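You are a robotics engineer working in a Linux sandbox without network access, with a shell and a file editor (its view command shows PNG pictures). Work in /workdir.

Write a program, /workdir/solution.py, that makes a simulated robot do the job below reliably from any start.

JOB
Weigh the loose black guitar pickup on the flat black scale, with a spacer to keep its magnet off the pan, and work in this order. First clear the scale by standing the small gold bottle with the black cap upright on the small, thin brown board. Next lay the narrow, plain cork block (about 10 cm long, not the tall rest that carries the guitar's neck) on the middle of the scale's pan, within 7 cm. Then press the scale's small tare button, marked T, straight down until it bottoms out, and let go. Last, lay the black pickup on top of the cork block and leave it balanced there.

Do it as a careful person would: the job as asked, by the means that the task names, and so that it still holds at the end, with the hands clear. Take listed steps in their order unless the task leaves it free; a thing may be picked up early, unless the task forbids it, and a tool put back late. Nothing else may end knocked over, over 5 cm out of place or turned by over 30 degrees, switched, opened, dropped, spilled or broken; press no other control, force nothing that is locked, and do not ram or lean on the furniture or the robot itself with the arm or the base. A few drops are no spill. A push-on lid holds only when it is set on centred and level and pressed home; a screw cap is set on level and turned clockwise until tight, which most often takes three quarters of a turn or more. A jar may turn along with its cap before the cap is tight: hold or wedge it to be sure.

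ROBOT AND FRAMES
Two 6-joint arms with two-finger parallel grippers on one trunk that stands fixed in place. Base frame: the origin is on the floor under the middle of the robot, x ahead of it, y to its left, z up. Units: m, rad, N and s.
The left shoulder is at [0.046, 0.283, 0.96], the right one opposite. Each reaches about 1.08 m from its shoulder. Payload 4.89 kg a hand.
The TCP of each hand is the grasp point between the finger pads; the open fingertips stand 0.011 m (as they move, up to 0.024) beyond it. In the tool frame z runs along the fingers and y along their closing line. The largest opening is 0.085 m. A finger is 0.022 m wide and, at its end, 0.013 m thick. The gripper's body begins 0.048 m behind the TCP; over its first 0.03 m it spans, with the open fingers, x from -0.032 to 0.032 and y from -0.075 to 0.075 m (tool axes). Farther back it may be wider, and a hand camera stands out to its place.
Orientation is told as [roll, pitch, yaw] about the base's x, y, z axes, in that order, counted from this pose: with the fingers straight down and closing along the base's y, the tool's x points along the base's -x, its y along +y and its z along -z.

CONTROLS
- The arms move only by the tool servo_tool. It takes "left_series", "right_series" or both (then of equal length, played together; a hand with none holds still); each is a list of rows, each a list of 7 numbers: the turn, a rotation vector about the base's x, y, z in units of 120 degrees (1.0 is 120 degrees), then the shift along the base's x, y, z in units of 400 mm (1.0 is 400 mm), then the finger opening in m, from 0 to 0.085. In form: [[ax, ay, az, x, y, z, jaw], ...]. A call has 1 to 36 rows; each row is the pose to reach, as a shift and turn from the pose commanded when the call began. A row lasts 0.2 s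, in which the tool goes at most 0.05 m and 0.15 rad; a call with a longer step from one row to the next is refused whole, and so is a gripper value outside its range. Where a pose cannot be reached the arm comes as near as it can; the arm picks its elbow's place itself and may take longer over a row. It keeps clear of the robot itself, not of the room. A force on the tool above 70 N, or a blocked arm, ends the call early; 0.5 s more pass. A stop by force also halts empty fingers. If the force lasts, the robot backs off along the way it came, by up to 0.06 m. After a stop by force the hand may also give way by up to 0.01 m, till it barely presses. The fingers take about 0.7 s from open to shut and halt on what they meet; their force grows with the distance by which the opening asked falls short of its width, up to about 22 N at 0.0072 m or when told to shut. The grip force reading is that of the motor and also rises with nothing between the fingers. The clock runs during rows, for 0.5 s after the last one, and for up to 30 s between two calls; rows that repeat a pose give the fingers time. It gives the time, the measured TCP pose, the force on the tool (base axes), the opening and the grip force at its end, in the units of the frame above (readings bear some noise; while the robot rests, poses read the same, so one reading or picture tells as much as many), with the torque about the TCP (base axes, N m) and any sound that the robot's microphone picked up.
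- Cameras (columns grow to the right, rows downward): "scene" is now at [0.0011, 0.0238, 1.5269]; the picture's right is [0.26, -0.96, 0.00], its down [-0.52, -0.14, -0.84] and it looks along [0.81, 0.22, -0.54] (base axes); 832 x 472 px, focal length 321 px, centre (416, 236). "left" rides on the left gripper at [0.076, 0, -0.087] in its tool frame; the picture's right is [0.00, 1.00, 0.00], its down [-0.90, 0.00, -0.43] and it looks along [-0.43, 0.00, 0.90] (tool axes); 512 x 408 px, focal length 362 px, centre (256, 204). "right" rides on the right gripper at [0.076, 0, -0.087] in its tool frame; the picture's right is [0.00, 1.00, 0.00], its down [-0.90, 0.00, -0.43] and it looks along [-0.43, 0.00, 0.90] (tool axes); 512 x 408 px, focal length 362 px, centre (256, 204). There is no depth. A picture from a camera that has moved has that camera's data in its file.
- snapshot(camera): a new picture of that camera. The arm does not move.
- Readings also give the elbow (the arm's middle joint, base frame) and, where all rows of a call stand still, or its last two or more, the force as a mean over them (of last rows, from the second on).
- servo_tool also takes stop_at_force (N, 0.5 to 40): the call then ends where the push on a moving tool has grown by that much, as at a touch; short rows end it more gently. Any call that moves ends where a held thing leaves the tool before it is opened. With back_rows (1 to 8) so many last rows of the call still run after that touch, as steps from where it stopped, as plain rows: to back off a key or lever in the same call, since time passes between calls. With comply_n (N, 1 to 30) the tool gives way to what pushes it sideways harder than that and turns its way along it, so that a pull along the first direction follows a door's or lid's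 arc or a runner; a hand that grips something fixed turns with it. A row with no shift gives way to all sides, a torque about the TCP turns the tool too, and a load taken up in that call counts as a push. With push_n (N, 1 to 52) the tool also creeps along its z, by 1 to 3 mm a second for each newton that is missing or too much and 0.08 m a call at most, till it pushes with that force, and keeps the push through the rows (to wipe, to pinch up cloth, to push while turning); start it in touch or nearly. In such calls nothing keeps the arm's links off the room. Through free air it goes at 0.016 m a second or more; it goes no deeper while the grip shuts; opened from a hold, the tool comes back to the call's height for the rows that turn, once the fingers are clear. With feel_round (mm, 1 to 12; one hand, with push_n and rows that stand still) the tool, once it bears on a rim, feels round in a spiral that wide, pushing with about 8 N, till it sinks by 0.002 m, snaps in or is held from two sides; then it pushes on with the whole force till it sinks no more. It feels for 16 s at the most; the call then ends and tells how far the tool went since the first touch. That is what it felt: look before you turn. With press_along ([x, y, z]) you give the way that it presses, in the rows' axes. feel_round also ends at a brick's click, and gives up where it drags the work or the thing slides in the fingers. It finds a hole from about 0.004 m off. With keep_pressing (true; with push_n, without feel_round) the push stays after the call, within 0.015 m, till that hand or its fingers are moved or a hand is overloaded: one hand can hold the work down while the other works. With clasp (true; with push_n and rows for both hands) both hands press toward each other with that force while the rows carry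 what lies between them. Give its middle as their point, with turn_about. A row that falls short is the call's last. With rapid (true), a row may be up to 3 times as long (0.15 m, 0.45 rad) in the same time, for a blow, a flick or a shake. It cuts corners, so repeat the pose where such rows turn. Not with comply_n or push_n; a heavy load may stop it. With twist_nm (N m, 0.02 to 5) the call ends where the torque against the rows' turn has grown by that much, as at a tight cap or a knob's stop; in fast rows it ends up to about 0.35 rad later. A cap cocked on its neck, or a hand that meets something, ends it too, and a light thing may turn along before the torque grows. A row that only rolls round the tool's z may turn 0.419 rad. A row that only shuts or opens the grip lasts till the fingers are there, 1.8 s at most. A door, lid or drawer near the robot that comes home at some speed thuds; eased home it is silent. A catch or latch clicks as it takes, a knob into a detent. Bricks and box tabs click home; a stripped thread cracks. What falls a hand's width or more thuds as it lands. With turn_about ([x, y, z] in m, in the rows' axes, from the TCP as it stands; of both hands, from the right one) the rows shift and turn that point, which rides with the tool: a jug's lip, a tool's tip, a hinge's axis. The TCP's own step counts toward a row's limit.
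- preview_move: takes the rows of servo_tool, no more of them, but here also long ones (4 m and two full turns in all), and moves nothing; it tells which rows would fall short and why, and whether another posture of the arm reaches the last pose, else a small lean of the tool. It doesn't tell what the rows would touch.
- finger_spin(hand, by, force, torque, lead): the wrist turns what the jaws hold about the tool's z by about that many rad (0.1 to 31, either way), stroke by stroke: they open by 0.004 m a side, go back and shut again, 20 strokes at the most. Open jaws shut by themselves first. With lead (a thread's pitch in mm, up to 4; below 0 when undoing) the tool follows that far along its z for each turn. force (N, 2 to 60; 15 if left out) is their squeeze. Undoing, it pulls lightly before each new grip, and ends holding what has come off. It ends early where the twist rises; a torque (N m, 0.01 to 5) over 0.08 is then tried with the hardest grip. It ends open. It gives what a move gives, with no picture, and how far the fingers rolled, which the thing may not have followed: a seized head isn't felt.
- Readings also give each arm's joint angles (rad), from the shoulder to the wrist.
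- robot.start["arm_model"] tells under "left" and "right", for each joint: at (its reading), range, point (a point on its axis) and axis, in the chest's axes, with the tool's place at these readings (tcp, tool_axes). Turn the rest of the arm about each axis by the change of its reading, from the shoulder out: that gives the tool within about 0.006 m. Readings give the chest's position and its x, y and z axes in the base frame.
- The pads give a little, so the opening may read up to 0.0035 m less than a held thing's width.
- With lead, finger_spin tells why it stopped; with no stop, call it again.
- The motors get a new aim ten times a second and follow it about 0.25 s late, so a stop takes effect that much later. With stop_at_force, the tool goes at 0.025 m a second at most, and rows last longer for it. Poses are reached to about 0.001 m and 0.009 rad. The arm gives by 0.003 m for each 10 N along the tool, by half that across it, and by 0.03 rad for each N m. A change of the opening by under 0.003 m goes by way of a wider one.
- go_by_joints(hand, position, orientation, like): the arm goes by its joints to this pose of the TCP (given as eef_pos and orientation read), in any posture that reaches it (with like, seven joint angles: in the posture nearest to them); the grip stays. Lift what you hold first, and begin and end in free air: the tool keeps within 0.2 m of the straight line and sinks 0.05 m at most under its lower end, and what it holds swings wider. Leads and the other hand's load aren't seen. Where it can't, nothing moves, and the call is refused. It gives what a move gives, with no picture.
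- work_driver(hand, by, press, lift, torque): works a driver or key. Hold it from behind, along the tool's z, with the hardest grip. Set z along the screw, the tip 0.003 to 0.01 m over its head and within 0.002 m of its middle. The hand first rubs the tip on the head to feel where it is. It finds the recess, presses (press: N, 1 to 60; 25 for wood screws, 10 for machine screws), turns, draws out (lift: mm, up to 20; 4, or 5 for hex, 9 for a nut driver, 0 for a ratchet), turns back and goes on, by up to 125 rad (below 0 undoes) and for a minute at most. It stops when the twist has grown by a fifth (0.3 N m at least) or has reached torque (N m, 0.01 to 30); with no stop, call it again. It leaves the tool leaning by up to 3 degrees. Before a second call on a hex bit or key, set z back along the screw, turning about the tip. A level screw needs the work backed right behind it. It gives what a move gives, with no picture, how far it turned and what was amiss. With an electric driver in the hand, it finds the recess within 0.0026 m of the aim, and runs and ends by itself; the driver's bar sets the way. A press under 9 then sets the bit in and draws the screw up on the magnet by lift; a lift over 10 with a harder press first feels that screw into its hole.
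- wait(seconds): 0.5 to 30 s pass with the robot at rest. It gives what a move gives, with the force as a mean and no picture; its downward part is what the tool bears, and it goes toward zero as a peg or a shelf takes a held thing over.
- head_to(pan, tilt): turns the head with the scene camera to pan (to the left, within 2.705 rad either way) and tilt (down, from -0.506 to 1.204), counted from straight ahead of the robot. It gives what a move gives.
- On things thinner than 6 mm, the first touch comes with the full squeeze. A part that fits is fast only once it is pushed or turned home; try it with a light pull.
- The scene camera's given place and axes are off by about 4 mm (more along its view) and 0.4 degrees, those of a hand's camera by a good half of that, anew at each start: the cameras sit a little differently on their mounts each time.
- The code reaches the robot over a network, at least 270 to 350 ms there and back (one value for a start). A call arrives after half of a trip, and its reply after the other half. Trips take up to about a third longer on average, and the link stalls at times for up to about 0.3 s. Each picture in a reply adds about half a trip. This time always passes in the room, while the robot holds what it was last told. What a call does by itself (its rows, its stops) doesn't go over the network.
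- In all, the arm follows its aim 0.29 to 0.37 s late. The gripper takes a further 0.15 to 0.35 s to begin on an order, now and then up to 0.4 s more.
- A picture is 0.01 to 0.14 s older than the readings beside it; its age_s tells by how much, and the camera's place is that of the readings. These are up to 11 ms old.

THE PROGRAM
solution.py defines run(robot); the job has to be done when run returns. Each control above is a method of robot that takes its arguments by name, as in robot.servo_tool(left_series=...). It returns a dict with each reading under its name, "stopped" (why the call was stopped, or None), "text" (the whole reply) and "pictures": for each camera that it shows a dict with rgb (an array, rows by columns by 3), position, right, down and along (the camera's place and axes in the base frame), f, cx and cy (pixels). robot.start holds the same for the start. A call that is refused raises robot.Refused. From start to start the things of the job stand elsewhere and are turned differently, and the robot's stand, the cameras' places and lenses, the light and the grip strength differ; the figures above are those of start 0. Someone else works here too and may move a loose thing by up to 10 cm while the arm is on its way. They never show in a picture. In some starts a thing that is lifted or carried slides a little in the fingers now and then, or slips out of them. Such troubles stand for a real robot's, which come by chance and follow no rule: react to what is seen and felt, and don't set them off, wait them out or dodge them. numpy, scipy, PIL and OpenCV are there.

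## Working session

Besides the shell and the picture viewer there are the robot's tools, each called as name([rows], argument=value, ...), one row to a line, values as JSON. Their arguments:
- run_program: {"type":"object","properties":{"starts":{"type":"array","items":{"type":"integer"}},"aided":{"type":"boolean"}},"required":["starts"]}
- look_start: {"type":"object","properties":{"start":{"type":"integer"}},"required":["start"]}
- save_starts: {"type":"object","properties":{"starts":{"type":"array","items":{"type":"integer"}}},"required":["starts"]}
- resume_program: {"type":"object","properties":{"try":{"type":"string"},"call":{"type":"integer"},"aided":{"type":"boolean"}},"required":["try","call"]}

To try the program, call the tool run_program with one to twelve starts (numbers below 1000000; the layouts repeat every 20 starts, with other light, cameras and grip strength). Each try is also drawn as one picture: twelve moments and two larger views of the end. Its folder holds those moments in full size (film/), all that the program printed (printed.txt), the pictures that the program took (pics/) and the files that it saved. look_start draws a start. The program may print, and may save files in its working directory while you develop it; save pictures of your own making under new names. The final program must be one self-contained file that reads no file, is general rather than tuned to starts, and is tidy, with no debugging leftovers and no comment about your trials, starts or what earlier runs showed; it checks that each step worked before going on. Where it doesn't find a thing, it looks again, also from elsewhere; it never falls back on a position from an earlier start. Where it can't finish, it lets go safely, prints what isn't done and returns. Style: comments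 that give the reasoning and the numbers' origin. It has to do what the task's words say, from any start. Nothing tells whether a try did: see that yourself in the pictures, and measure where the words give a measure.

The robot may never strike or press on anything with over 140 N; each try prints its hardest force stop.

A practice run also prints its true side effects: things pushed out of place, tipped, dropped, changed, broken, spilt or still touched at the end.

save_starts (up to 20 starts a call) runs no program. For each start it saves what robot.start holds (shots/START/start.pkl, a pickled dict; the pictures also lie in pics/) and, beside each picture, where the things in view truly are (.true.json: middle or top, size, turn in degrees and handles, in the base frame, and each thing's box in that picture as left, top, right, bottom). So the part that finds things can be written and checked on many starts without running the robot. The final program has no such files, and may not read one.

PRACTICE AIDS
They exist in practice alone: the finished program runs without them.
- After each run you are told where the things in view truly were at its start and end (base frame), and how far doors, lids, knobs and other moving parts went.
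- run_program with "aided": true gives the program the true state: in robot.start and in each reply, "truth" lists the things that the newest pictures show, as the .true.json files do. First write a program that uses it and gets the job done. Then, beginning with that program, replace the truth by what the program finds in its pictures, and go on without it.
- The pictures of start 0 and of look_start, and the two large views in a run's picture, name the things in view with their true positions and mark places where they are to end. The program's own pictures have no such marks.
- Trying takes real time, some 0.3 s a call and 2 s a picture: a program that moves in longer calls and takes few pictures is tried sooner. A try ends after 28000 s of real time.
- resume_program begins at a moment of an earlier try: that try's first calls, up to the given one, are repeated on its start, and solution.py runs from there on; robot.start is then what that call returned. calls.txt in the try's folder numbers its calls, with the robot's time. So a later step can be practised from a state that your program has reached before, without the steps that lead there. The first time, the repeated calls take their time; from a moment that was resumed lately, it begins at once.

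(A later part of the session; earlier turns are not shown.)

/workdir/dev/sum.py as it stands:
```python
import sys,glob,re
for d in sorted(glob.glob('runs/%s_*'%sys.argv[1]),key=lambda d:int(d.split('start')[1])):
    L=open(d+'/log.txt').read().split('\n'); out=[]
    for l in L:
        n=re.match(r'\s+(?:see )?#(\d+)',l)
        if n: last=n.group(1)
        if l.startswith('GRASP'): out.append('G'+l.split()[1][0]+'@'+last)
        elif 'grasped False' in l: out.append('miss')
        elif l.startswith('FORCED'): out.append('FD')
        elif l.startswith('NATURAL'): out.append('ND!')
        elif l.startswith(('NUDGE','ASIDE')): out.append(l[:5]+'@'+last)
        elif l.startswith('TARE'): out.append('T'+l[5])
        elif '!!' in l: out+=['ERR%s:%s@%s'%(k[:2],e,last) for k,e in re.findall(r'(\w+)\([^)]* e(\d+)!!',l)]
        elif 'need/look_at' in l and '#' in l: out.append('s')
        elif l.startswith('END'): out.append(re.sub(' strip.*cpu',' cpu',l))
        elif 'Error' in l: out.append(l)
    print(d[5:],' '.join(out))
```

```bash
cd /workdir; ls; ls dev; ls runs | tail -20; python3 dev/sum.py 008
```

```text
dev
pics
runs
shots
solution.py
start0
aided_job.py
at.py
build.py
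common.py
fake.py
left0.png
left12.png
m1.png
m2.png
mont.py
old_aided_solution.py
p0_head.py
p1_vision.py
p1_vision_old.py
p1b_bench.py
p2_motion.py
p3_plan.py
p4_job.py
par.py
res.pkl
right0.png
right12.png
sc0.png
sc12.png
sc16.png
sc4.png
sc8.png
show.py
spy.py
sum.py
t1.py
t2.py
t3.py
t4.py
t5.py
t6.py
t7.py
t8.py
t9.py
u1.py
u2.py
u3.py
u4.py
u5.py
u6.py
vt.py
007_start20
007_start21
007_start22
007_start24
007_start25
007_start27
007_start28
007_start31
007_start32
007_start33
007_start34
007_start35
008_start40
008_start41
008_start42
008_start43
008_start44
008_start45
008_start46
008_start47
008_start40 Gb@10 FD s s s s s s s s s ERRbo:9@43 s s s s s s ERRbo:9@59 s s s s s s s s s s s s s s s s s s ERRbo:9@107 s s s s s s s s s ERRbo:9@131 s s s s s s ERRbo:9@147 s s s s s s s s s s s s s s s s s s s s s ERRbo:9@203 END ['bottle', 'cork', 'tare', 'pickup'] cpu 157
008_start41 Gb@10 FD Gb@23 Gc@38 FD Gc@51 TT Gp@75 FD FD Gp@91 END [] cpu 32
008_start42 Gb@10 FD Gb@23 Gc@38 miss Gc@44 FD Gc@57 TT Gp@82 FD FD ND! Gp@98 END [] cpu 33
008_start43 Gb@10 FD Gb@23 Gc@37 FD Gc@51 TT Gp@76 FD FD Gp@92 END [] cpu 41
008_start44 Gb@10 FD Gb@23 Gc@38 FD Gc@51 TT Gp@75 FD FD ERRpi:13@89 ERRpi:13@91 NUDGE@91 Gp@100 ND! Gp@110 ND! Gp@120 Gp@135 Gp@149 END [] cpu 36
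008_start45 Gb@10 FD Gb@23 Gc@38 FD ERRco:10@49 ERRco:10@51 Gc@51 ERRco:10@54 TT Gp@75 FD FD Gp@91 END [] cpu 31
008_start46 Gb@10 FD ERRbo:10@23 Gb@23 ERRbo:11@25 Gc@39 FD Gc@53 TT Gp@79 FD FD s s ERRpi:26@97 s s s s s s s s s s s s s s s s Gp@138 ASIDE@148 TF TT Gp@161 END [] cpu 73
008_start47 Gb@10 FD ND! Gb@23 Gc@41 FD Gc@54 TT Gp@78 FD FD Gp@94 ND! Gp@104 END [] cpu 35
```

```bash
cd /workdir; cat dev/p0_head.py dev/p1_vision.py
```

```text
"""Weigh a guitar pickup on a cork spacer.

The job: stand the gold bottle on the board, lay the cork on the scale's pan,
press the tare button, and lay the pickup on the cork.

The hand cameras find each thing by matching a model of its edges and colours.
One loop then does the first step that does not hold yet and looks again, so a
thing that was moved or has slipped is simply found and fetched once more.
Lengths are in m, angles in rad and forces in N, all in the base frame.
"""
import copy
import functools
import itertools
from dataclasses import dataclass, replace

import cv2
import numpy as np
from scipy.spatial import ConvexHull
from scipy.spatial.transform import Rotation

# Measured dimensions. A thing's frame sits in the middle of its box, with x along it
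# (the scale: away from its display) and z up (the bottle: toward its cap).
BENCH = 0.860
SIZE = {"scale": (0.220, 0.170, 0.018), "board": (0.080, 0.050, 0.006), "cork": (0.090, 0.036, 0.038),
        "pickup": (0.115, 0.040, 0.020), "bottle": (0.032, 0.032, 0.072)}
PAN_MIDDLE = np.array([0.018, 0.0, 0.009])
DISPLAY = np.array([-0.086, 0.0, 0.009])
BUTTON = np.array([-0.086, -0.055, 0.012])  # middle of its top; it is 16 mm wide and sinks by 2 mm

UP = np.array([0.0, 0.0, 1.0])
deg = np.radians


class GiveUp(Exception):
    """The job cannot be carried on."""


# ------------------------------------------------------------------ geometry

def wrap(angle, period=2 * np.pi):
    return (angle + period / 2) % period - period / 2


def yawed(angle):
    c, s = np.cos(angle), np.sin(angle)
    return np.array([[c, -s, 0], [s, c, 0], [0, 0, 1.0]])


def pitched(angle):
    c, s = np.cos(angle), np.sin(angle)
    return np.array([[c, 0, s], [0, 1.0, 0], [-s, 0, c]])


def apart(a, b):
    """Distance between two places as seen from above."""
    return np.hypot(a[0] - b[0], a[1] - b[1])


def grid(*ticks):
    return np.stack(np.meshgrid(*ticks, indexing="ij"), axis=-1)


def box_points(low, high, spacing=0.015):
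    """Points that cover the surface of a box."""
    points = grid(*(np.linspace(a, b, int(np.ceil((b - a) / spacing)) + 1) for a, b in zip(low, high))).reshape(-1, 3)
    return points[(np.isclose(points, low) | np.isclose(points, high)).any(axis=1)]


@dataclass
class Column:
    """An obstacle: a rectangle on the bench, filled up to a height."""
    middle: np.ndarray
    yaw: float
    half: np.ndarray
    top: float

    def local(self, points):
        return (points[..., :2] - self.middle) @ yawed(self.yaw)[:2, :2]

    def gap(self, points):
        """Sideways distance of points from the rectangle, below 0 inside it."""
        beyond = np.abs(self.local(points)) - self.half
        return np.linalg.norm(np.maximum(beyond, 0), axis=-1) + np.minimum(beyond.max(axis=-1), 0)


@dataclass
class Thing:
    kind: str
    centre: np.ndarray
    axes: np.ndarray
    score: float = 0.0  # how well it matched a picture, 0 to 1
    shown: float = 0.0  # the share of its edges that this picture showed

    @property
    def size(self):
        return np.array(SIZE[self.kind])

    @property
    def tilt(self):
        return np.arccos(np.clip(self.axes[2, 2], -1, 1))

    @property
    def fallen(self):
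        """Whether it lies on its side."""
        return self.tilt > deg(60)

    @property
    def yaw(self):
        """Heading of its long side (a fallen bottle: toward the cap)."""
        axis = self.axes[:, 2 if self.kind == "bottle" and self.fallen else 0]
        return np.arctan2(axis[1], axis[0])

    @property
    def top(self):
        return self.centre[2] + np.abs(self.axes[2]) @ self.size / 2

    @property
    def foot(self):
        return 2 * self.centre[2] - self.top

    @property
    def column(self):
        half = np.abs(yawed(-self.yaw) @ self.axes) @ self.size / 2
        return Column(self.centre[:2], self.yaw, half[:2], self.top)

    def at(self, local):
        return self.centre + np.asarray(local) @ self.axes.T

    def surface(self):
        return self.at(box_points(-self.size / 2, self.size / 2))

    def moved(self, turn, shift):
        return replace(self, centre=turn @ self.centre + shift, axes=turn @ self.axes)

    def off(self, other):
        """How far it is from another pose of itself; a turn counts by what it does 4 cm from the middle."""
        axis = 2 if self.kind == "bottle" else 0
        turn = np.linalg.norm(np.cross(self.axes[:, axis], other.axes[:, axis]))
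        return max(np.linalg.norm(self.centre - other.centre), 0.04 * turn)


# ------------------------------------------------------------------ what the things look like

BINS = 12  # edge directions, 15 degrees apart
COLOURS = ("dark", "pale", "dot", "gold", "label", "wood", "plain", "shade", "board", "not board")
SPOKES = [yawed(a)[:, 0] for a in deg(np.arange(0, 390, 30))]  # a round body as twelve flat faces


class Model:
    """Sample points on a thing's edges and on its coloured patches, in its own frame.

    An edge is (group, start, end, the normals of its two faces, whether it shows as a crease),
    a patch is (colour, point, normal).
    """

    def __init__(self, edges, patches, spacing):
        samples = []
        for group, start, end, one, other, crease in edges:
            count = max(1, round(np.linalg.norm(end - start) / spacing))
            stride = (end - start) / count
            # The corners are rounded, so a tenth is left out at either end.
            samples += [(start + stride * (0.1 * count + 0.8 * (k + 0.5)), stride, one, other, crease, group)
                        for k in range(count)]
        self.edge_points, self.edge_strides, self.one_face, self.other_face, self.crease, groups = (
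            np.array(column, np.float32) for column in zip(*samples))
        self.edge_groups = (groups[:, None] == np.unique(groups)).astype(np.float32)
        self.patch_points, self.patch_normals = (np.array([p[k] for p in patches], np.float32) for k in (1, 2))
        self.colour = np.array([COLOURS.index(p[0]) for p in patches])
        self.patch_groups = (self.colour[:, None] == np.unique(self.colour)).astype(np.float32)


def block_edges(levels, shortest):
    """Edges of the convex body over centred rectangles, each given as (half length, half width, z)."""
    hull = ConvexHull([p for x, y, z in levels for p in itertools.product((-x, x), (-y, y), (z,))])
    for group, (i, j) in enumerate(itertools.combinations(range(len(hull.simplices)), 2)):
        ends = hull.points[np.intersect1d(hull.simplices[i], hull.simplices[j])]
        one, other = hull.equations[[i, j], :3]
        if len(ends) == 2 and one @ other < 0.99 and np.linalg.norm(ends[1] - ends[0]) > shortest:
            yield group, *ends, one, other, one @ other < 0.5


def round_edges(walls, rings):
    """Edges of a turned body: walls are (radius, low z, high z), rings (radius, z, which end they close or 0)."""
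    for a, b in zip(SPOKES, SPOKES[1:]):
        before, after = yawed(deg(-15)) @ a, yawed(deg(15)) @ a
        for group, (radius, low, high) in enumerate(walls):
            yield group, radius * a + low * UP, radius * a + high * UP, before, after, False
        for group, (radius, z, end) in enumerate(rings, len(walls)):
            yield group, radius * a + z * UP, radius * b + z * UP, after, end * UP if end else after, True


def flat(colour, xs, ys, zs, normal=UP):
    return [(colour, point, normal) for point in itertools.product(xs, ys, zs)]


def band(colour, radius, z, slope=0.0):
    return [(colour, radius * a + z * UP, a * np.cos(slope) + UP * np.sin(slope)) for a in SPOKES[1:]]


# Measured on the things themselves, less their rounded edges.
MODELS = {
    "scale": Model(block_edges([(0.109, 0.084, 0.009), (0.110, 0.085, -0.006)], 0.03),
                   flat("dark", (-0.095, -0.03, 0.03, 0.095), (-0.072, 0.072), (0.009,))
                   + flat("pale", (-0.095, -0.077), (-0.027, 0.027), (0.009,))  # the display
                   + flat("dark", (-0.086,), (-0.038, 0.038), (0.009,)), 0.025),
    "board": Model(block_edges([(0.040, 0.025, 0.003), (0.040, 0.025, -0.003)], 0.03),
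                   flat("board", (-0.033, 0, 0.033), (-0.018, 0, 0.018), (0.003,))
                   + flat("not board", (-0.049, 0.049), (-0.016, 0, 0.016), (-0.003,))
                   + flat("not board", (-0.028, 0, 0.028), (-0.034, 0.034), (-0.003,)), 0.014),
    "cork": Model(block_edges([(0.0445, 0.0178, 0.0185), (0.0445, 0.0178, -0.0185)], 0.03),
                  flat("plain", (-0.034, -0.012, 0.012, 0.034), (-0.008, 0.008), (0.019,))
                  + [p for s in (-1, 1) for p in flat("shade", (0.045 * s,), (-0.009, 0.009), (0,), (s, 0, 0))
                     + flat("shade", (-0.03, 0, 0.03), (0.018 * s,), (0,), (0, s, 0))], 0.014),
    # From above only its black cover shows, with two ears and a row of six screws.
    "pickup": Model(block_edges([(0.0395, 0.018, 0.010), (0.043, 0.0195, -0.002), (0.057, 0.005, -0.002)], 0.014),
                    flat("dark", (-0.033, -0.011, 0.011, 0.033), (-0.013, 0.013), (0.010,))
                    + flat("dark", (-0.049, 0.049), (0,), (-0.002,))
                    + flat("dot", np.linspace(-0.026, 0.026, 6), (0,), (0.010,)), 0.014),
    "bottle": Model(round_edges([(0.016, -0.034, 0.005), (0.0095, 0.022, 0.035)],
                                [(0.015, -0.036, -1), (0.016, 0.003, 0), (0.0095, 0.017, 0), (0.009, 0.036, 1)]),
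                    band("gold", 0.0152, 0.008, 0.4) + band("gold", 0.0125, 0.013, 0.8)
                    + band("label", 0.016, -0.001) + band("label", 0.016, -0.024)
                    + band("dark", 0.0095, 0.028) + flat("dark", (-0.004, 0.004), (-0.004, 0.004), (0.036,)), 0.018),
}
# Standing on its long side, the pickup shows its metal base next to the cover.
PICKUP_ON_EDGE = Model(block_edges([(0.039, 0.018, 0.009), (0.039, 0.018, -0.009)], 0.04),
                       flat("dark", (-0.03, -0.01, 0.01, 0.03), (0.019,), (0.004,), (0, 1, 0))
                       + flat("pale", (-0.033, -0.022, 0.022, 0.033), (0.018,), (-0.006,), (0, 1, 0))
                       + flat("wood", (-0.065, 0.065), (-0.02,), (-0.015, 0.015), (0, 1, 0)), 0.012)


# ------------------------------------------------------------------ pictures

def blurred(image, sigma):
    return cv2.GaussianBlur(image, (0, 0), sigma)


def ramp(value, low, high):
    """0 at low and 1 at high, whichever of them is the greater."""
    return np.clip((value - low) / (high - low), 0, 1)


def tones(rgb, floor):
    """Lightness, redness and yellowness as logarithms, so that exposure and colour cast are mere offsets.

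    The floor, in grey levels, keeps the grain of dark parts from being blown up.
    """
    red, green, blue = cv2.split(np.log(rgb + floor))
    return (red + green + blue) / 3, red - green, green - blue


def edge_maps(rgb):
    """For each direction, how clearly an edge runs that way (0 to 1); and how spot-like each pixel is."""
    # Hue counts for more than lightness: it parts cork and board from the bench, and shadows leave it alone.
    slopes = [(cv2.Sobel(tone, -1, 1, 0) * weight / 8, cv2.Sobel(tone, -1, 0, 1) * weight / 8)
              for tone, weight in zip(tones(rgb, 15), (1, 4, 1.5))]
    xx, xy, yy = (blurred(sum(s[i] * s[j] for s in slopes), 0.7) for i, j in ((0, 0), (0, 1), (1, 1)))
    turns = np.arange(BINS, dtype=np.float32) * np.pi / BINS
    along = np.sqrt(np.abs([xx * c * c + 2 * xy * c * s + yy * s * s for c, s in zip(np.cos(turns), np.sin(turns))]))
    strength = np.maximum(np.roll(along, BINS // 2, axis=0) - 1.5 * along, 0)  # much change across, little along
    # Measured against the strongest edge nearby, faint and bold edges count alike; 0.02 is the wood's grain.
    return strength / (0.02 + cv2.dilate(strength.max(axis=0), np.ones((5, 5)))), along.min(axis=0)


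def colour_maps(rgb, edges, spots, per_metre):
    """How well each pixel fits each of COLOURS (0 to 1).

    Tones count from those of the bench's wood in the same picture, which takes out light and camera.
    Each ramp spans the gap between the tones measured on that part and on its surroundings.
    """
    light, red, yellow = tones(rgb, 6)
    wood = (red > 0.2) & (yellow > 0.2) & (light > 3.6)
    light, red, yellow = (tone - (np.median(tone[wood]) if wood.mean() > 0.1 else usual)
                          for tone, usual in ((light, 4.76), (red, 0.37), (yellow, 0.44)))
    woody = ramp(red, -0.2, -0.12) * ramp(yellow, -0.25, -0.15)
    bare = woody * ramp(yellow, 0.35, 0.2)
    grey = ramp(red, -0.08, -0.16) * ramp(yellow, -0.1, -0.22)
    # The board is a little less red than the wood within some 6 cm of it.
    total, share = (blurred(cv2.resize(m, (64, 51), interpolation=cv2.INTER_AREA), 0.06 * per_metre * 64 / red.shape[1])
                    for m in (bare * red, bare))
    board = bare * ramp(cv2.resize(total / (share + 1e-3), red.shape[::-1]) - red, 0.0, 0.04)
    # The cork has the bench's colour, but no grain that runs one way.
    grain = np.hypot(blurred(edges[0] - edges[6], 3), blurred(edges[3] - edges[9], 3))
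    maps = {"dark": grey * (1 - 0.3 * ramp(light, -0.3, 0.1)),  # glare makes black things bright
            "pale": grey * ramp(light, -0.5, -0.1),
            "dot": ramp(cv2.dilate(spots, np.ones((3, 3))), 0.02, 0.08),
            "gold": ramp(yellow, 0.15, 0.4),
            "label": ramp(red, 0.0, -0.06) * ramp(yellow, 0.15, 0.0) * ramp(light, -1.5, -0.9),
            "wood": bare,
            "plain": bare * (1 - 0.8 * ramp(grain, 0.07, 0.14)),
            "shade": woody * ramp(light, 0.0, -0.3),
            "board": board, "not board": 1 - board}
    return np.array([maps[name] for name in COLOURS], np.float32)


def agreement(evidence, weight, seen, unseen, groups):
    """Geometric mean over groups of samples, so that one good edge cannot make up for a missing one."""
    total = weight @ groups
    means = ((evidence * seen + unseen * (1 - seen)) * weight) @ groups / (total + 1e-9)
    total = np.sqrt(total)
    return np.exp((total * np.log(means + 0.05)).sum(axis=1) / (total.sum(axis=1) + 1e-9)) - 0.05


class View:
    """A hand camera's picture, prepared for matching models against it."""

    def __init__(self, picture):
        self.position = np.array(picture["position"])
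        self.axes = np.column_stack([picture[k] for k in ("right", "down", "along")])
        distance = (self.position[2] - BENCH - 0.04) / max(0.5, -self.axes[2, 2])
        zoom = min(1.0, distance / picture["f"] / 0.0006)  # detail under 0.6 mm is only texture
        rgb = cv2.resize(np.asarray(picture["rgb"], np.float32), None, fx=zoom, fy=zoom, interpolation=cv2.INTER_AREA)
        self.f, self.middle = picture["f"] * zoom, np.array([picture["cx"], picture["cy"]]) * zoom - 0.5
        self.grey = rgb.mean(axis=2)
        self.free = np.zeros_like(self.grey)  # 1 where nothing known blocks the view
        self.free[3:-3, 3:-3] = 1
        edges, spots = edge_maps(blurred(rgb, 0.7))
        colours = colour_maps(blurred(rgb, 1.0), edges, spots, self.f / distance)
        self.wood = colours[COLOURS.index("wood")]
        # The coarse maps forgive 3.5 mm, half a step of the search, and the fine ones 1 mm.
        self.levels = []
        for slack in (0.0035, 0.001):
            radius = slack * self.f / distance
            disc = cv2.getStructuringElement(cv2.MORPH_ELLIPSE, (2 * round(radius) + 1,) * 2)
            self.levels.append([np.array([blurred(cv2.dilate(m, disc), 0.3 + radius / 2) for m in edges]),
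                                np.array([blurred(m, 0.3 + radius / 2) for m in colours])])

    def pixels(self, points):
        local = (np.asarray(points) - self.position) @ self.axes
        return self.middle + self.f * local[..., :2] / np.maximum(local[..., 2:], 0.01)

    def shows(self, points):
        """Which points are in the picture and seen from steeply enough above to tell their place."""
        pixels, rays = self.pixels(points), self.position - points
        steep = rays[..., 2] > np.sin(deg(35)) * np.linalg.norm(rays, axis=-1)
        return steep & ((pixels > 0) & (pixels < self.free.shape[::-1])).all(axis=-1)

    def sample(self, image, points):
        return cv2.remap(image, self.pixels(points).astype(np.float32), None, cv2.INTER_LINEAR)

    def without(self, bodies, margin=2):
        """This view with whatever lies behind some convex bodies counted as unseen."""
        view = copy.copy(self)
        view.free = self.free.copy()
        for points in bodies:
            outline = cv2.convexHull(np.round(self.pixels(points)).astype(np.int32))
            cv2.fillConvexPoly(view.free, outline, 0)
            cv2.polylines(view.free, [outline], True, 0, 2 * margin + 1)
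        return view

    def match(self, kind, centres, axes, fine, unseen):
        """Score many poses of a thing, with a value for its unseen parts; also gives the share of its edges in view."""
        model = PICKUP_ON_EDGE if kind == "pickup" and axes[0, 2, 1] > 0.9 else MODELS[kind]
        free, (edges, colours) = self.free, self.levels[fine]
        turn = (self.axes.T @ axes).astype(np.float32)
        shift = ((centres - self.position) @ self.axes).astype(np.float32).T[..., None]
        distance = np.linalg.norm(shift, axis=0)

        def turned(vectors):
            return np.moveaxis(turn @ vectors.T, -2, 0)

        def placed(points):
            x, y, z = place = turned(points) + shift
            scale = np.float32(self.f) / np.maximum(z, 0.01)
            column = np.clip(x * scale + np.float32(self.middle[0] + 0.5), 0, free.shape[1] - 1).astype(np.int32)
            row = np.clip(y * scale + np.float32(self.middle[1] + 0.5), 0, free.shape[0] - 1).astype(np.int32)
            return place, row * free.shape[1] + column

        def facing(normals, place):
            x, y, z = turned(normals)
            return (x * place[0] + y * place[1] + z * place[2]) / -distance

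        place, pixel = placed(model.edge_points)
        dx, dy, dz = turned(model.edge_strides)
        right, down = dx - place[0] * dz / place[2], dy - place[1] * dz / place[2]
        direction = (np.arctan2(down, right) * (BINS / np.pi) + (BINS + 0.5)).astype(np.int32) % BINS
        # An edge shows as an outline, where just one of its faces is turned to the camera,
        # or as a crease, which fades as a face gets too slanted to part it from the outline.
        one, other = facing(model.one_face, place), facing(model.other_face, place)
        weight = np.hypot(right, down) * ((one * other < 0) + model.crease * ramp(np.minimum(one, other), 0.05, 0.35))
        seen = free.take(pixel)
        shape = agreement(edges.take(direction * free.size + pixel), weight, seen, unseen, model.edge_groups)
        shown = (weight * seen).sum(axis=1) / (weight.sum(axis=1) + 1e-9)

        place, pixel = placed(model.patch_points)
        weight = ramp(facing(model.patch_normals, place), 0.1, 0.4)
        evidence = colours.take(model.colour * free.size + pixel)
        return shape * agreement(evidence, weight, free.take(pixel), unseen, model.patch_groups), shown

    def refine(self, thing, unseen):
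        """Climb in x, y and yaw, by ever smaller steps, to the best match near a pose."""
        steps = grid(*[(0, -1, 1)] * 3).reshape(-1, 3)
        for size, fine in ((0.0025, False), (0.0015, True), (0.0006, True)):
            shifts = size * steps * [1, 1, 0]
            turns = np.array([yawed(k * size / (thing.size.max() / 2)) for k in steps[:, 2]])
            for _ in range(4):
                centres, axes = thing.centre + shifts, turns @ thing.axes
                scores, shown = self.match(thing.kind, centres, axes, fine, unseen)
                best = scores.argmax()
                thing = Thing(thing.kind, centres[best], axes[best], scores[best], shown[best])
                if best == 0:
                    break
        return thing

    def search(self, kind, batches, unseen):
        """The six best distinct matches among batches of poses (centres, axes), refined."""
        guesses, kept = [], []
        for centres, axes in batches:
            scores, _ = self.match(kind, centres, axes, False, unseen)
            axes = np.broadcast_to(axes, (len(centres), 3, 3))
            guesses += [Thing(kind, centres[i], axes[i], scores[i]) for i in np.argsort(-scores)[:5]]
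        for guess in sorted(guesses, key=lambda g: -g.score):
            if len(kept) < 6 and all(guess.off(other) > 0.01 for other in kept):
                kept.append(guess)
        return [self.refine(guess, unseen) for guess in kept]

    def reads_zero(self, scale):
        """Whether the display shows "0 g"; None if it cannot be read."""
        strip = scale.at(DISPLAY + grid(np.arange(-20, 21), np.arange(-40, 41), [0])[:, :, 0] / 1000)
        patch = self.sample(self.grey, strip)  # 1 mm a pixel
        # The lit window is 26 x 62 mm; it is sought within the error of the scale's pose.
        window = cv2.copyMakeBorder(np.ones((25, 61), np.float32), 2, 2, 2, 2, cv2.BORDER_CONSTANT)
        _, fit, _, (left, top) = cv2.minMaxLoc(cv2.matchTemplate(patch, window, cv2.TM_CCOEFF_NORMED))
        inside = patch[top + 5:top + 24, left + 5:left + 60]
        inked = np.flatnonzero((inside < 0.7 * np.percentile(inside, 80)).sum(axis=0) >= 2)
        if fit < 0.6 or not len(inked) or not self.sample(self.free, strip).all():
            return None
        return bool(np.ptp(inked) < 36)  # "0 g" is 30 mm wide, two digits make it 43 mm
```

```bash
cd /workdir; cat dev/p1b_bench.py dev/p2_motion.py
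```

```text
# ------------------------------------------------------------------ what is where

# From the bottom up: a thing can lie on those before it and be hidden by those after it.
KINDS = ("scale", "board", "cork", "pickup", "bottle")
LOOSE = KINDS[2:]
# A thing in full view scores 0.5 to 0.85. These limits lie above what wood grain and clutter reach.
SURE = {"scale": 0.30, "board": 0.43, "cork": 0.45, "pickup": 0.45, "bottle": 0.28}
# What a hidden part of a model counts for: little when seeking a thing, and about as much as
# a good match when only asking whether the picture speaks against its known place.
DOUBT, TRUST = 0.2, 0.7
STILL_THERE = 0.33  # a wholly hidden thing scores TRUST squared, a missing one under 0.25
CLUTTER = BENCH + 0.085  # the guitar is the tallest thing next to the bare strip of the bench


def attitudes(kind):
    """The ways in which a thing rests level, in steps that the coarse match bridges."""
    if kind == "scale":
        return [yawed(a) for a in deg(np.arange(-45, 46, 5))]
    if kind == "bottle":
        return [np.eye(3)] + [yawed(a) @ pitched(deg(90)) for a in deg(np.arange(0, 360, 15))]
    return [yawed(a) for a in deg(np.arange(0, 180, 10))]


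# The pickup's cover tapers, so on its long side it leans by 8 degrees.
ON_EDGE = [yawed(a) @ pitched(deg(98)) @ yawed(deg(90)) for a in deg(np.arange(0, 360, 10))]


class Bench:
    """Where the things are, and where the bare strip of wood in front of the cluttered mat runs."""

    def __init__(self):
        self.things = {}
        self.last_place = {}
        self.hunches = {}  # for a lost thing, the best match on the strip that fell short of SURE
        self.handled = set()
        self.front = self.back = None

    def note(self, thing):
        self.things[thing.kind], self.last_place[thing.kind] = thing, thing.centre
        self.hunches.pop(thing.kind, None)

    def columns(self, without):
        return [thing.column for kind, thing in self.things.items() if kind != without]

    def mat(self, inset=0.0):
        return Column(np.array([self.back + inset + 1, 0]), 0.0, np.array([1.0, 2.0]), CLUTTER)

    def carriers(self, kind):
        """Columns of the things that this one can lie on."""
        return [self.things[k].column for k in KINDS[:min(3, KINDS.index(kind))] if k in self.things and kind in LOOSE]

    def ground(self, kind, points):
        height = np.full(points.shape[:-1], BENCH)
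        for column in self.carriers(kind):
            height = np.where(column.gap(points) < 0, np.maximum(height, column.top), height)
        return height

    def find_strip(self, view):
        """The strip is the longest run of lines across the picture that have wood on them."""
        xs = np.arange(0.4, 1.1, 0.002)
        points = grid(xs, np.arange(-0.8, 0.8, 0.01), [BENCH])[:, :, 0]
        seen = view.sample(view.free, points)
        wooden = (view.sample(view.wood, points) * seen).sum(axis=1) > 0.15 * seen.sum(axis=1) + 1
        runs = np.flatnonzero(np.diff(np.r_[False, wooden, False])).reshape(-1, 2)
        first, end = max(runs, key=np.ptp, default=(0, 1))
        if xs[end - 1] - xs[first] > SIZE["scale"][0]:
            # The bench's front face passes for some 2 cm more of its top.
            self.front, self.back = xs[first] + 0.02, xs[end - 1]

    def places(self, view, kind):
        """Points 6 mm apart on the ground in view: the strip and the mat's edge."""
        places = grid(np.arange(self.front, self.back + 0.06, 0.006), np.arange(-0.9, 0.9, 0.006), [0.0]).reshape(-1, 3)
        places[:, 2] = self.ground(kind, places)
        return places[view.shows(places + SIZE[kind][2] / 2 * UP)]

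    def level_poses(self, kind, places, ways):
        for axes in ways if len(places) else ():
            yield places + np.abs(axes[2]) @ SIZE[kind] / 2 * UP, axes[None]

    def propped_poses(self, kind, places):
        """With its middle beyond the edge of another, a thing rests on that edge and on its own far end."""
        half = np.array(SIZE[kind]) / 2
        for column in self.carriers(kind):
            local, gap, step = column.local(places), column.gap(places), column.top - places[:, 2]
            side = np.eye(2)[(np.abs(local) - column.half).argmax(axis=1)]
            outward = (np.sign(local) * side) @ yawed(column.yaw)[:, :2].T
            for axes in attitudes(kind):
                extent = np.abs(outward @ axes) @ half
                props = (gap > 0) & (gap < extent) & (step > 0.01) & (step < gap + extent)  # else it would slide off
                if props.any():
                    tilt = np.arctan2(step, gap + extent)[props, None]
                    turns = Rotation.from_rotvec(np.cross(UP, outward[props]) * tilt).as_matrix()
                    height = extent[props, None] * np.sin(tilt) + np.abs(axes[2]) @ half * np.cos(tilt)
                    yield places[props] + height * UP, turns @ axes

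    def seek(self, view, kind):
        """The best match for a thing anywhere in a view, or None."""
        places = self.places(view, kind)
        found = view.search(kind, self.level_poses(kind, places, attitudes(kind)), DOUBT)
        if kind in self.handled:
            # After a fall it may lie askew nearby. Such poses fit more easily by chance and have to be a tenth better.
            near = places[np.linalg.norm(places - self.last_place[kind], axis=1) < 0.2]
            near = near[(near[:, 0] > self.front + 0.02) & (near[:, 0] < self.back - 0.02)]
            askew = view.search(kind, self.propped_poses(kind, near), DOUBT)
            if kind == "pickup":
                askew += view.search(kind, self.level_poses(kind, near, ON_EDGE), DOUBT)
            found += [replace(thing, score=0.9 * thing.score) for thing in askew]
        return max(found, key=lambda thing: thing.score, default=None)

    def update(self, view, kind):
        """Confirm, move or forget a thing. True if the picture shows it."""
        above = LOOSE[max(0, KINDS.index(kind) - 1):]
        view = view.without(self.things[other].surface() for other in above if other in self.things)
        old, bar = self.things.pop(kind, None), SURE[kind]
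        if old:
            same = view.refine(old, TRUST)
            if same.score > STILL_THERE:
                # Less than half of the edges do not fix a pose better than it was known.
                self.note(same if same.shown > 0.5 else replace(old, shown=same.shown))
                bar = max(bar, self.things[kind].score)
        if bar < SURE[kind] + 0.18:  # else nothing could fit much better
            best = self.seek(view, kind)
            if best and best.score > bar:
                self.note(best)
            elif best and kind not in self.things and best.centre[0] < self.back:
                self.hunches[kind] = max(self.hunches.get(kind, best), best, key=lambda thing: thing.score)
        return kind in self.things and self.things[kind].shown > 0.5

    def update_all(self, view):
        """Known things first from the top down, as they hide others; then lost ones from the bottom up."""
        if self.front is None:
            self.find_strip(view)
        if self.front is not None:
            for kind in [k for k in reversed(KINDS) if k in self.things]:
                self.update(view, kind)
            for kind in KINDS:
                if kind not in self.things:
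                    self.update(view, kind)


# ------------------------------------------------------------------ the arms

OPEN = 0.085
TIP = 0.023  # the fingertips stand this far beyond the TCP when gripping or shut, 0.011 when open


def pose(point, heading, lean=0.0):
    """A hand pose: the TCP, then the turn about the vertical and the lean about the closing line.

    The fingers always close level; with a lean above 0 they point toward the heading.
    """
    return np.array([point[0], point[1], point[2], heading, lean])


def raised(q, by):
    return q + [0, 0, by, 0, 0]


def tool_axes(q):
    return yawed(q[3]) @ pitched(-q[4]) @ np.diag([-1.0, 1.0, -1.0])


def sampled(corners, step):
    """Poses along straight legs, a step apart; turns stay under the servo's 0.15 rad a row."""
    corners = np.array(corners)
    legs = np.diff(corners, axis=0)
    rows = np.maximum(np.linalg.norm(legs[:, :3], axis=1) / step, np.linalg.norm(legs[:, 3:], axis=1) / min(0.13, 8 * step))
    along = np.concatenate([[0], np.cumsum(rows + 1e-6)])
    ticks = np.linspace(0, along[-1], int(np.ceil(along[-1])) + 1)[1:]
    return list(np.column_stack([np.interp(ticks, along, column) for column in corners.T]))


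def finger_points(opening, tip=TIP):
    """Both fingers in the tool frame: the pad's carrier and the knuckle that stands out behind it."""
    inner = opening / 2
    finger = np.vstack([box_points((-0.011, inner, tip - 0.030), (0.011, inner + 0.013, tip)),
                        box_points((-0.015, inner, -0.048), (0.015, inner + 0.033, tip - 0.040))])
    return finger, finger * [1, -1, 1]


# The rest of the hand in the tool frame: palm, coupling, wrist and camera.
HAND_BODY = np.vstack([box_points((-0.032, -0.05, -0.078), (0.032, 0.05, -0.048), 0.02),
                       box_points((-0.045, -0.045, -0.19), (0.045, 0.045, -0.09), 0.045),
                       box_points((-0.06, -0.06, -0.30), (0.06, 0.06, -0.19), 0.06),
                       box_points((0.04, -0.022, -0.11), (0.096, 0.022, -0.068), 0.022)])


@functools.lru_cache
def hand_points(opening):
    return np.vstack([*finger_points(opening), HAND_BODY])


class Arm:
    # Shoulder to wrist is 0.817 with the elbow straight; short of that the arm still moves truly.
    STRETCH = 0.800

    def __init__(self, robot, side):
        self.robot, self.side, self.state = robot, side, robot.start
        self.sign = 1 if side == "left" else -1
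        self.opening, self.aim = OPEN, np.array(self.read("eef_pos"))
        model = robot.start["arm_model"][side]
        points, axes = np.array(model["point"]), np.array(model["axis"])
        self.shoulder = points[0] + robot.start["chest position"]
        self.offset = (points[6] - points[0]) @ axes[1]
        self.hand_length = np.linalg.norm(np.cross(points[5] - model["tcp"], axes[5]))
        self.wrist_link = abs((points[6] - points[5]) @ axes[5])

    def read(self, name):
        return self.state[self.side + "_" + name]

    @property
    def axes(self):
        return Rotation.from_euler("xyz", self.read("orientation")).as_matrix() @ np.diag([-1.0, 1.0, -1.0])

    @property
    def q(self):
        axes = self.axes
        heading = np.arctan2(-axes[0, 1], axes[1, 1])
        lean = np.arctan2(axes[:, 2] @ yawed(heading)[:, 0], -axes[2, 2])
        return self.unwound(pose(self.read("eef_pos"), heading, lean))

    def posture(self, q):
        """Shoulder pan, shoulder-to-wrist distance and wrist roll that a pose asks for."""
        axes = tool_axes(q)
        wrist = q[:3] - self.hand_length * axes[:, 2] - self.shoulder
        pan = np.arctan2(wrist[1], wrist[0]) - np.arcsin(self.offset / np.hypot(*wrist[:2]))
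        normal = yawed(pan)[:, 1]
        link = np.cross(axes[:, 2], normal)
        link /= np.linalg.norm(link)
        stretch = np.linalg.norm(wrist - self.wrist_link * link - self.offset * normal)
        return pan, stretch, np.arctan2(link @ axes[:, 1], -link @ axes[:, 0])

    def unwound(self, q):
        """The same pose with its heading within half a turn of the arm, so that no move winds up the wrist."""
        pan = self.posture(q)[0]
        return pose(q, pan + wrap(q[3] - pan), q[4])

    def reaches(self, q):
        """Each arm also keeps to its own side and the middle, clear of the other."""
        _, stretch, roll = self.posture(q)
        return stretch < self.STRETCH and abs(roll) < deg(165) and self.sign * q[1] > -0.32

    def drawn_in(self, q):
        q = q.copy()
        while self.posture(q)[1] > self.STRETCH:
            q[:2] -= 0.005 * yawed(self.posture(q)[0])[:2, 0]
        return q

    def servo(self, rows, **options):
        self.state = self.robot.servo_tool(**{self.side + "_series": rows}, **options)
        # Rows count from the place last aimed at, which friction keeps the hand up to 6 mm short of.
        # After a stop or a miss the aim is where the hand has come to; a push leaves it 0.5 mm a newton deeper.
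        self.aim = self.aim + 0.4 * np.array(rows[-1][3:6])
        if self.state["stopped"] or "push_n" in options or np.linalg.norm(self.aim - self.read("eef_pos")) > 0.009:
            self.aim = self.read("eef_pos") + 0.0005 * options.get("push_n", 0) * self.axes[:, 2]
        return not self.state["stopped"]

    def go(self, *goals, step=0.04, rest=1, **options):
        """Move through poses by a step each 0.2 s and rest there for some rows. False if the move was stopped."""
        path = sampled([self.q, *goals], step)
        path += path[-1:] * rest
        while path:
            # A call takes 36 rows, and its turns are rotation vectors, which wrap at half a turn.
            start, axes, rows = self.q, self.axes, []
            while path and len(rows) < 36 and np.abs(path[0][3:] - start[3:]).sum() < 2.8:
                q = path.pop(0)
                turn = Rotation.from_matrix(tool_axes(q) @ axes.T).as_rotvec()
                rows.append([*(turn / deg(120)), *((q[:3] - self.aim) / 0.4), self.opening])
            if not self.servo(rows, **options):
                return False
        return True

    def travel(self, q):
        """Go to a pose; all but small shifts lead over the top of everything near the strip."""
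        start, q = self.q, self.unwound(q)
        if apart(start, q) < 0.02 and np.abs(start[3:] - q[3:]).max() < 0.2:
            return self.go(q)
        ends = [raised(end, max(0, CLUTTER + 0.075 - end[2])) for end in (start, q)]
        return self.go(*(self.drawn_in(p) for p in sampled([start, *ends], 0.02)), q)

    def fingers(self, opening):
        self.opening = float(np.clip(opening, 0, OPEN))
        self.servo([[0] * 6 + [self.opening]] * 2)
        return self.read("width")

    def view(self):
        view = View(self.robot.snapshot(camera=self.side)["pictures"][self.side])
        width = self.read("width")
        fingers = finger_points(width, 0.024 - 0.013 * (width / OPEN) ** 3)  # they swing back as they open
        return view.without((self.read("eef_pos") + points @ self.axes.T for points in fingers), margin=5)
```

```bash
cd /workdir; cat dev/p3_plan.py
```

```text
# ------------------------------------------------------------------ planning

HEADINGS = deg(np.arange(-180, 180, 15))
CLEARANCE = 0.016  # kept under a carried thing


@dataclass
class Goal:
    """Where a thing is to rest: the point under its middle, the yaws that will do, and its own side that is up."""
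    point: np.ndarray
    yaws: np.ndarray
    up: np.ndarray


@dataclass
class Grasp:
    arm: Arm
    q: np.ndarray
    width: float
    opening: float
    cost: float


def in_hand(thing, q):
    """A thing's pose in the frame of a hand at q."""
    return thing.moved(tool_axes(q).T, -tool_axes(q).T @ q[:3])


def carried(held, q):
    return held.moved(tool_axes(q), q[:3])


def grips(thing):
    """Ways to take a thing, as (hand pose, width between the pads, cost).

    The pads close across it with their tips 4 mm over its underside; a shallower or off-centre
    grip costs more and serves where something else is in the way.
    """
    def aimed(point, tips, heading, lean):
        q = pose(point, heading, lean)
        lowest = point[2] - TIP * np.cos(lean) - 0.011 * abs(np.sin(lean))
        q[:3] -= tool_axes(q)[:, 2] * (tips - lowest) / np.cos(lean)
        return q

    flips, across, height = (thing.yaw, thing.yaw + np.pi), thing.size[1], thing.size[2]
    if thing.kind != "bottle":
        if abs(thing.axes[2, 1]) < np.sin(deg(15)):  # else it is rolled and the pads cannot lie flat on it
            for heading, lean, along, rise in itertools.product(
                    flips, deg([0, -10, 10, -20, 20]), (0, -0.02, 0.02), (0.004, 0.009, 0.021)):
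                point = thing.at([along, 0, 0])
                if rise < height - 0.01:
                    yield aimed(point, point[2] - height / 2 + rise, heading, lean), across, 30 * (rise + abs(along))
        return
    body = thing.at([0, 0, -0.014])  # the middle of the bottle's straight part
    if not thing.fallen:
        for heading, lean in itertools.product(HEADINGS, deg([0, 10, 20, 30])):
            yield aimed(body, thing.foot + 0.010, heading, lean), across, 0
        return
    # Taken with a lean of about 45 degrees, a fallen bottle can be stood up by leaning as far the other way.
    for heading, lean, rise in itertools.product(flips, deg([0, -20, 20, -40, 40, -45, 45, -50, 50]), (0.004, 0.009)):
        yield aimed(body, body[2] - across / 2 + rise, heading, lean), across, 30 * rise
    for heading, lean in itertools.product(flips, deg([0, -20, 20])):  # from cap to foot
        yield aimed(thing.centre, thing.foot + 0.008, heading + np.pi / 2, lean), height, 1


class Planner:
    """Chooses hand poses by a cost that grows as they get tight, awkward or far."""

    def __init__(self, bench, arms):
        self.bench, self.arms = bench, arms
        self.failed = []  # (thing, heading) of grasps that were blocked or did not hold

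    def cost(self, arm, q, opening, thing):
        if not (arm.reaches(q) and arm.reaches(raised(q, 0.06))):
            return np.inf
        points = q[:3] + hand_points(opening) @ tool_axes(q).T
        # Heights are known to 1 mm and places to 3 mm, so room above counts threefold.
        room = min(3 * (points[:, 2].min() - BENCH),
                   *(np.maximum(c.gap(points), 3 * (points[:, 2] - c.top)).min() for c in self.bench.columns(thing.kind)))
        # The clutter on the mat is not mapped: reach in low over it as little as can be.
        low = points[points[:, 2] < CLUTTER + 0.005]
        intrusion = max(0, low[:, 0].max(initial=0) - max(self.bench.back, thing.surface()[:, 0].max()))
        if room < 0.003 or intrusion > 0.06:
            return np.inf
        _, stretch, roll = arm.posture(q)
        return 100 * max(0, 0.012 - room) + 30 * intrusion + 0.5 * abs(q[4]) + 0.15 * abs(roll) + 5 * max(0, stretch - 0.76)

    def grasps(self, thing):
        """The grasps that fit, the best first."""
        failed = [heading for other, heading in self.failed if other.kind == thing.kind and other.off(thing) < 0.008]
        found = []
        for arm, (q, width, cost) in itertools.product(self.arms, grips(thing)):
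            q = arm.unwound(q)
            cost += 2 * sum(abs(wrap(q[3] - heading)) < deg(20) for heading in failed)
            # The more play between the open pads and the thing, the more error they forgive.
            tightness, opening = min((self.cost(arm, q, width + play, thing) + 50 * (0.03 - play), width + play)
                                     for play in (0.030, 0.020, 0.012) if width + play < OPEN)
            if tightness < np.inf:
                found.append(Grasp(arm, q, width, opening, cost + tightness))
        return sorted(found, key=lambda grasp: grasp.cost) if len(failed) < 2 else []

    def placing(self, arm, q, held, width, goal):
        """Cost and hand pose for setting down at a goal what the hand, now at q, holds."""
        up = held.axes @ goal.up
        best = np.inf, None
        if abs(up[1]) < 0.5:  # else no lean about the closing line turns that side up
            level = pose(np.zeros(3), 0, np.arctan2(-up[0], -up[2]))
            for yaw in goal.yaws:
                end = pose(np.zeros(3), yaw - carried(held, level).yaw, level[4])
                thing = carried(held, end)
                end[:3] = goal.point - [*thing.centre[:2], thing.foot]
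                end = arm.unwound(end)
                cost = self.cost(arm, end, round(width + 0.024, 3), carried(held, end)) + 0.2 * abs(end[3] - q[3])
                if cost < best[0] and abs(end[4]) < deg(56):
                    best = cost, end
        return best

    def plan(self, thing, goal, grasps):
        """The best of some grasps for bringing a thing to a goal, or None."""
        best, chosen = np.inf, None
        for grasp in grasps:
            if grasp.cost < best:
                cost = grasp.cost + self.placing(grasp.arm, grasp.q, in_hand(thing, grasp.q), grasp.width, goal)[0]
                if cost < best:
                    best, chosen = cost, grasp
        return chosen

    def route(self, arm, held, width, goal):
        """Poses 1 cm apart from over the hand's place to over a goal, low but clear of everything.

        Of a straight way and four that swing aside, it takes the one that stays lowest.
        """
        start, points = arm.q, np.vstack([held.surface(), hand_points(round(width, 3))])
        _, end = self.placing(arm, start, held, width, goal)
        if end is None:
            return []
        columns = self.bench.columns(held.kind) + [self.bench.mat(inset=0.015)]
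        count = 2 + int(max(apart(start, end) / 0.01, np.abs(end[3:] - start[3:]).max() / 0.08))
        share, index = np.linspace(0, 1, count)[:, None], np.arange(count)
        best = np.inf, None
        for swing in (0, -0.04, 0.04, -0.08, 0.08):
            # It gets in line and turns in the first half, so that it meets the scale and the cork end on.
            path = start + (end - start) * np.minimum(1, share * [2, 1, 1, 2, 2])
            path[:, :1] += swing * np.minimum(1, 4 * np.minimum(share, 1 - share))
            needed = []
            for q in path:
                body = q[:3] + points @ tool_axes(q).T
                ground = np.max([np.where(c.gap(body) < 0.012, c.top, BENCH) for c in columns], axis=0)
                needed.append(q[2] + (ground - body[:, 2]).max() + CLEARANCE)
            # A thing can slide down in the fingers till it stands on the ground. To clear a step
            # even then, the hand rises by 7 mm more than the step, and stays that much higher.
            needed += np.minimum(0.007, np.cumsum(np.diff(needed, prepend=needed[0]).clip(0)))
            path[:, 2] = (needed - 0.008 * np.abs(index[:, None] - index)).max(axis=1)  # ramps in place of steps
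            cost = path[:, 2].mean() + 0.15 * abs(swing)
            safe = all(arm.reaches(q) and q[0] > self.bench.front + 0.05 for q in path)
            if cost < best[0] and (safe or not swing):
                best = cost, path
        return list(best[1])

    def free_spots(self, thing):
        """A few points on the bare strip with room for a thing and the hand, the nearest first."""
        xs = np.arange(self.bench.front + 0.07, self.bench.back - 0.07, 0.03)
        points = grid(xs, np.arange(-0.6, 0.6, 0.03), [BENCH]).reshape(-1, 3)
        room = np.min([c.gap(points) for c in self.bench.columns(thing.kind)], axis=0)
        return sorted(points[room > thing.size.max() / 2 + 0.035], key=lambda p: apart(p, thing.centre))[:12:2]

    def way_out(self, thing):
        """The shift along its ground that gives a hemmed-in thing the most room, or None."""
        walls = [c for c in self.bench.columns(thing.kind) if c.top > thing.foot + 0.003] + [self.bench.mat()]
        points, options = thing.surface(), []

        def room(shift):
            return min(0.035, (points + shift)[:, 0].min() - self.bench.front, *(c.gap(points + shift).min() for c in walls))

        for heading, distance in itertools.product(HEADINGS, (0.025, 0.04, 0.06)):
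            shift = distance * yawed(heading)[:, 0]
            supported = abs(self.bench.ground(thing.kind, thing.centre + 1.4 * shift) - thing.foot) < 0.008
            if supported and room(shift / 2) >= room(0 * shift):
                options.append((room(shift) - 0.1 * distance, tuple(shift)))
        return np.array(max(options)[1]) if options else None
```

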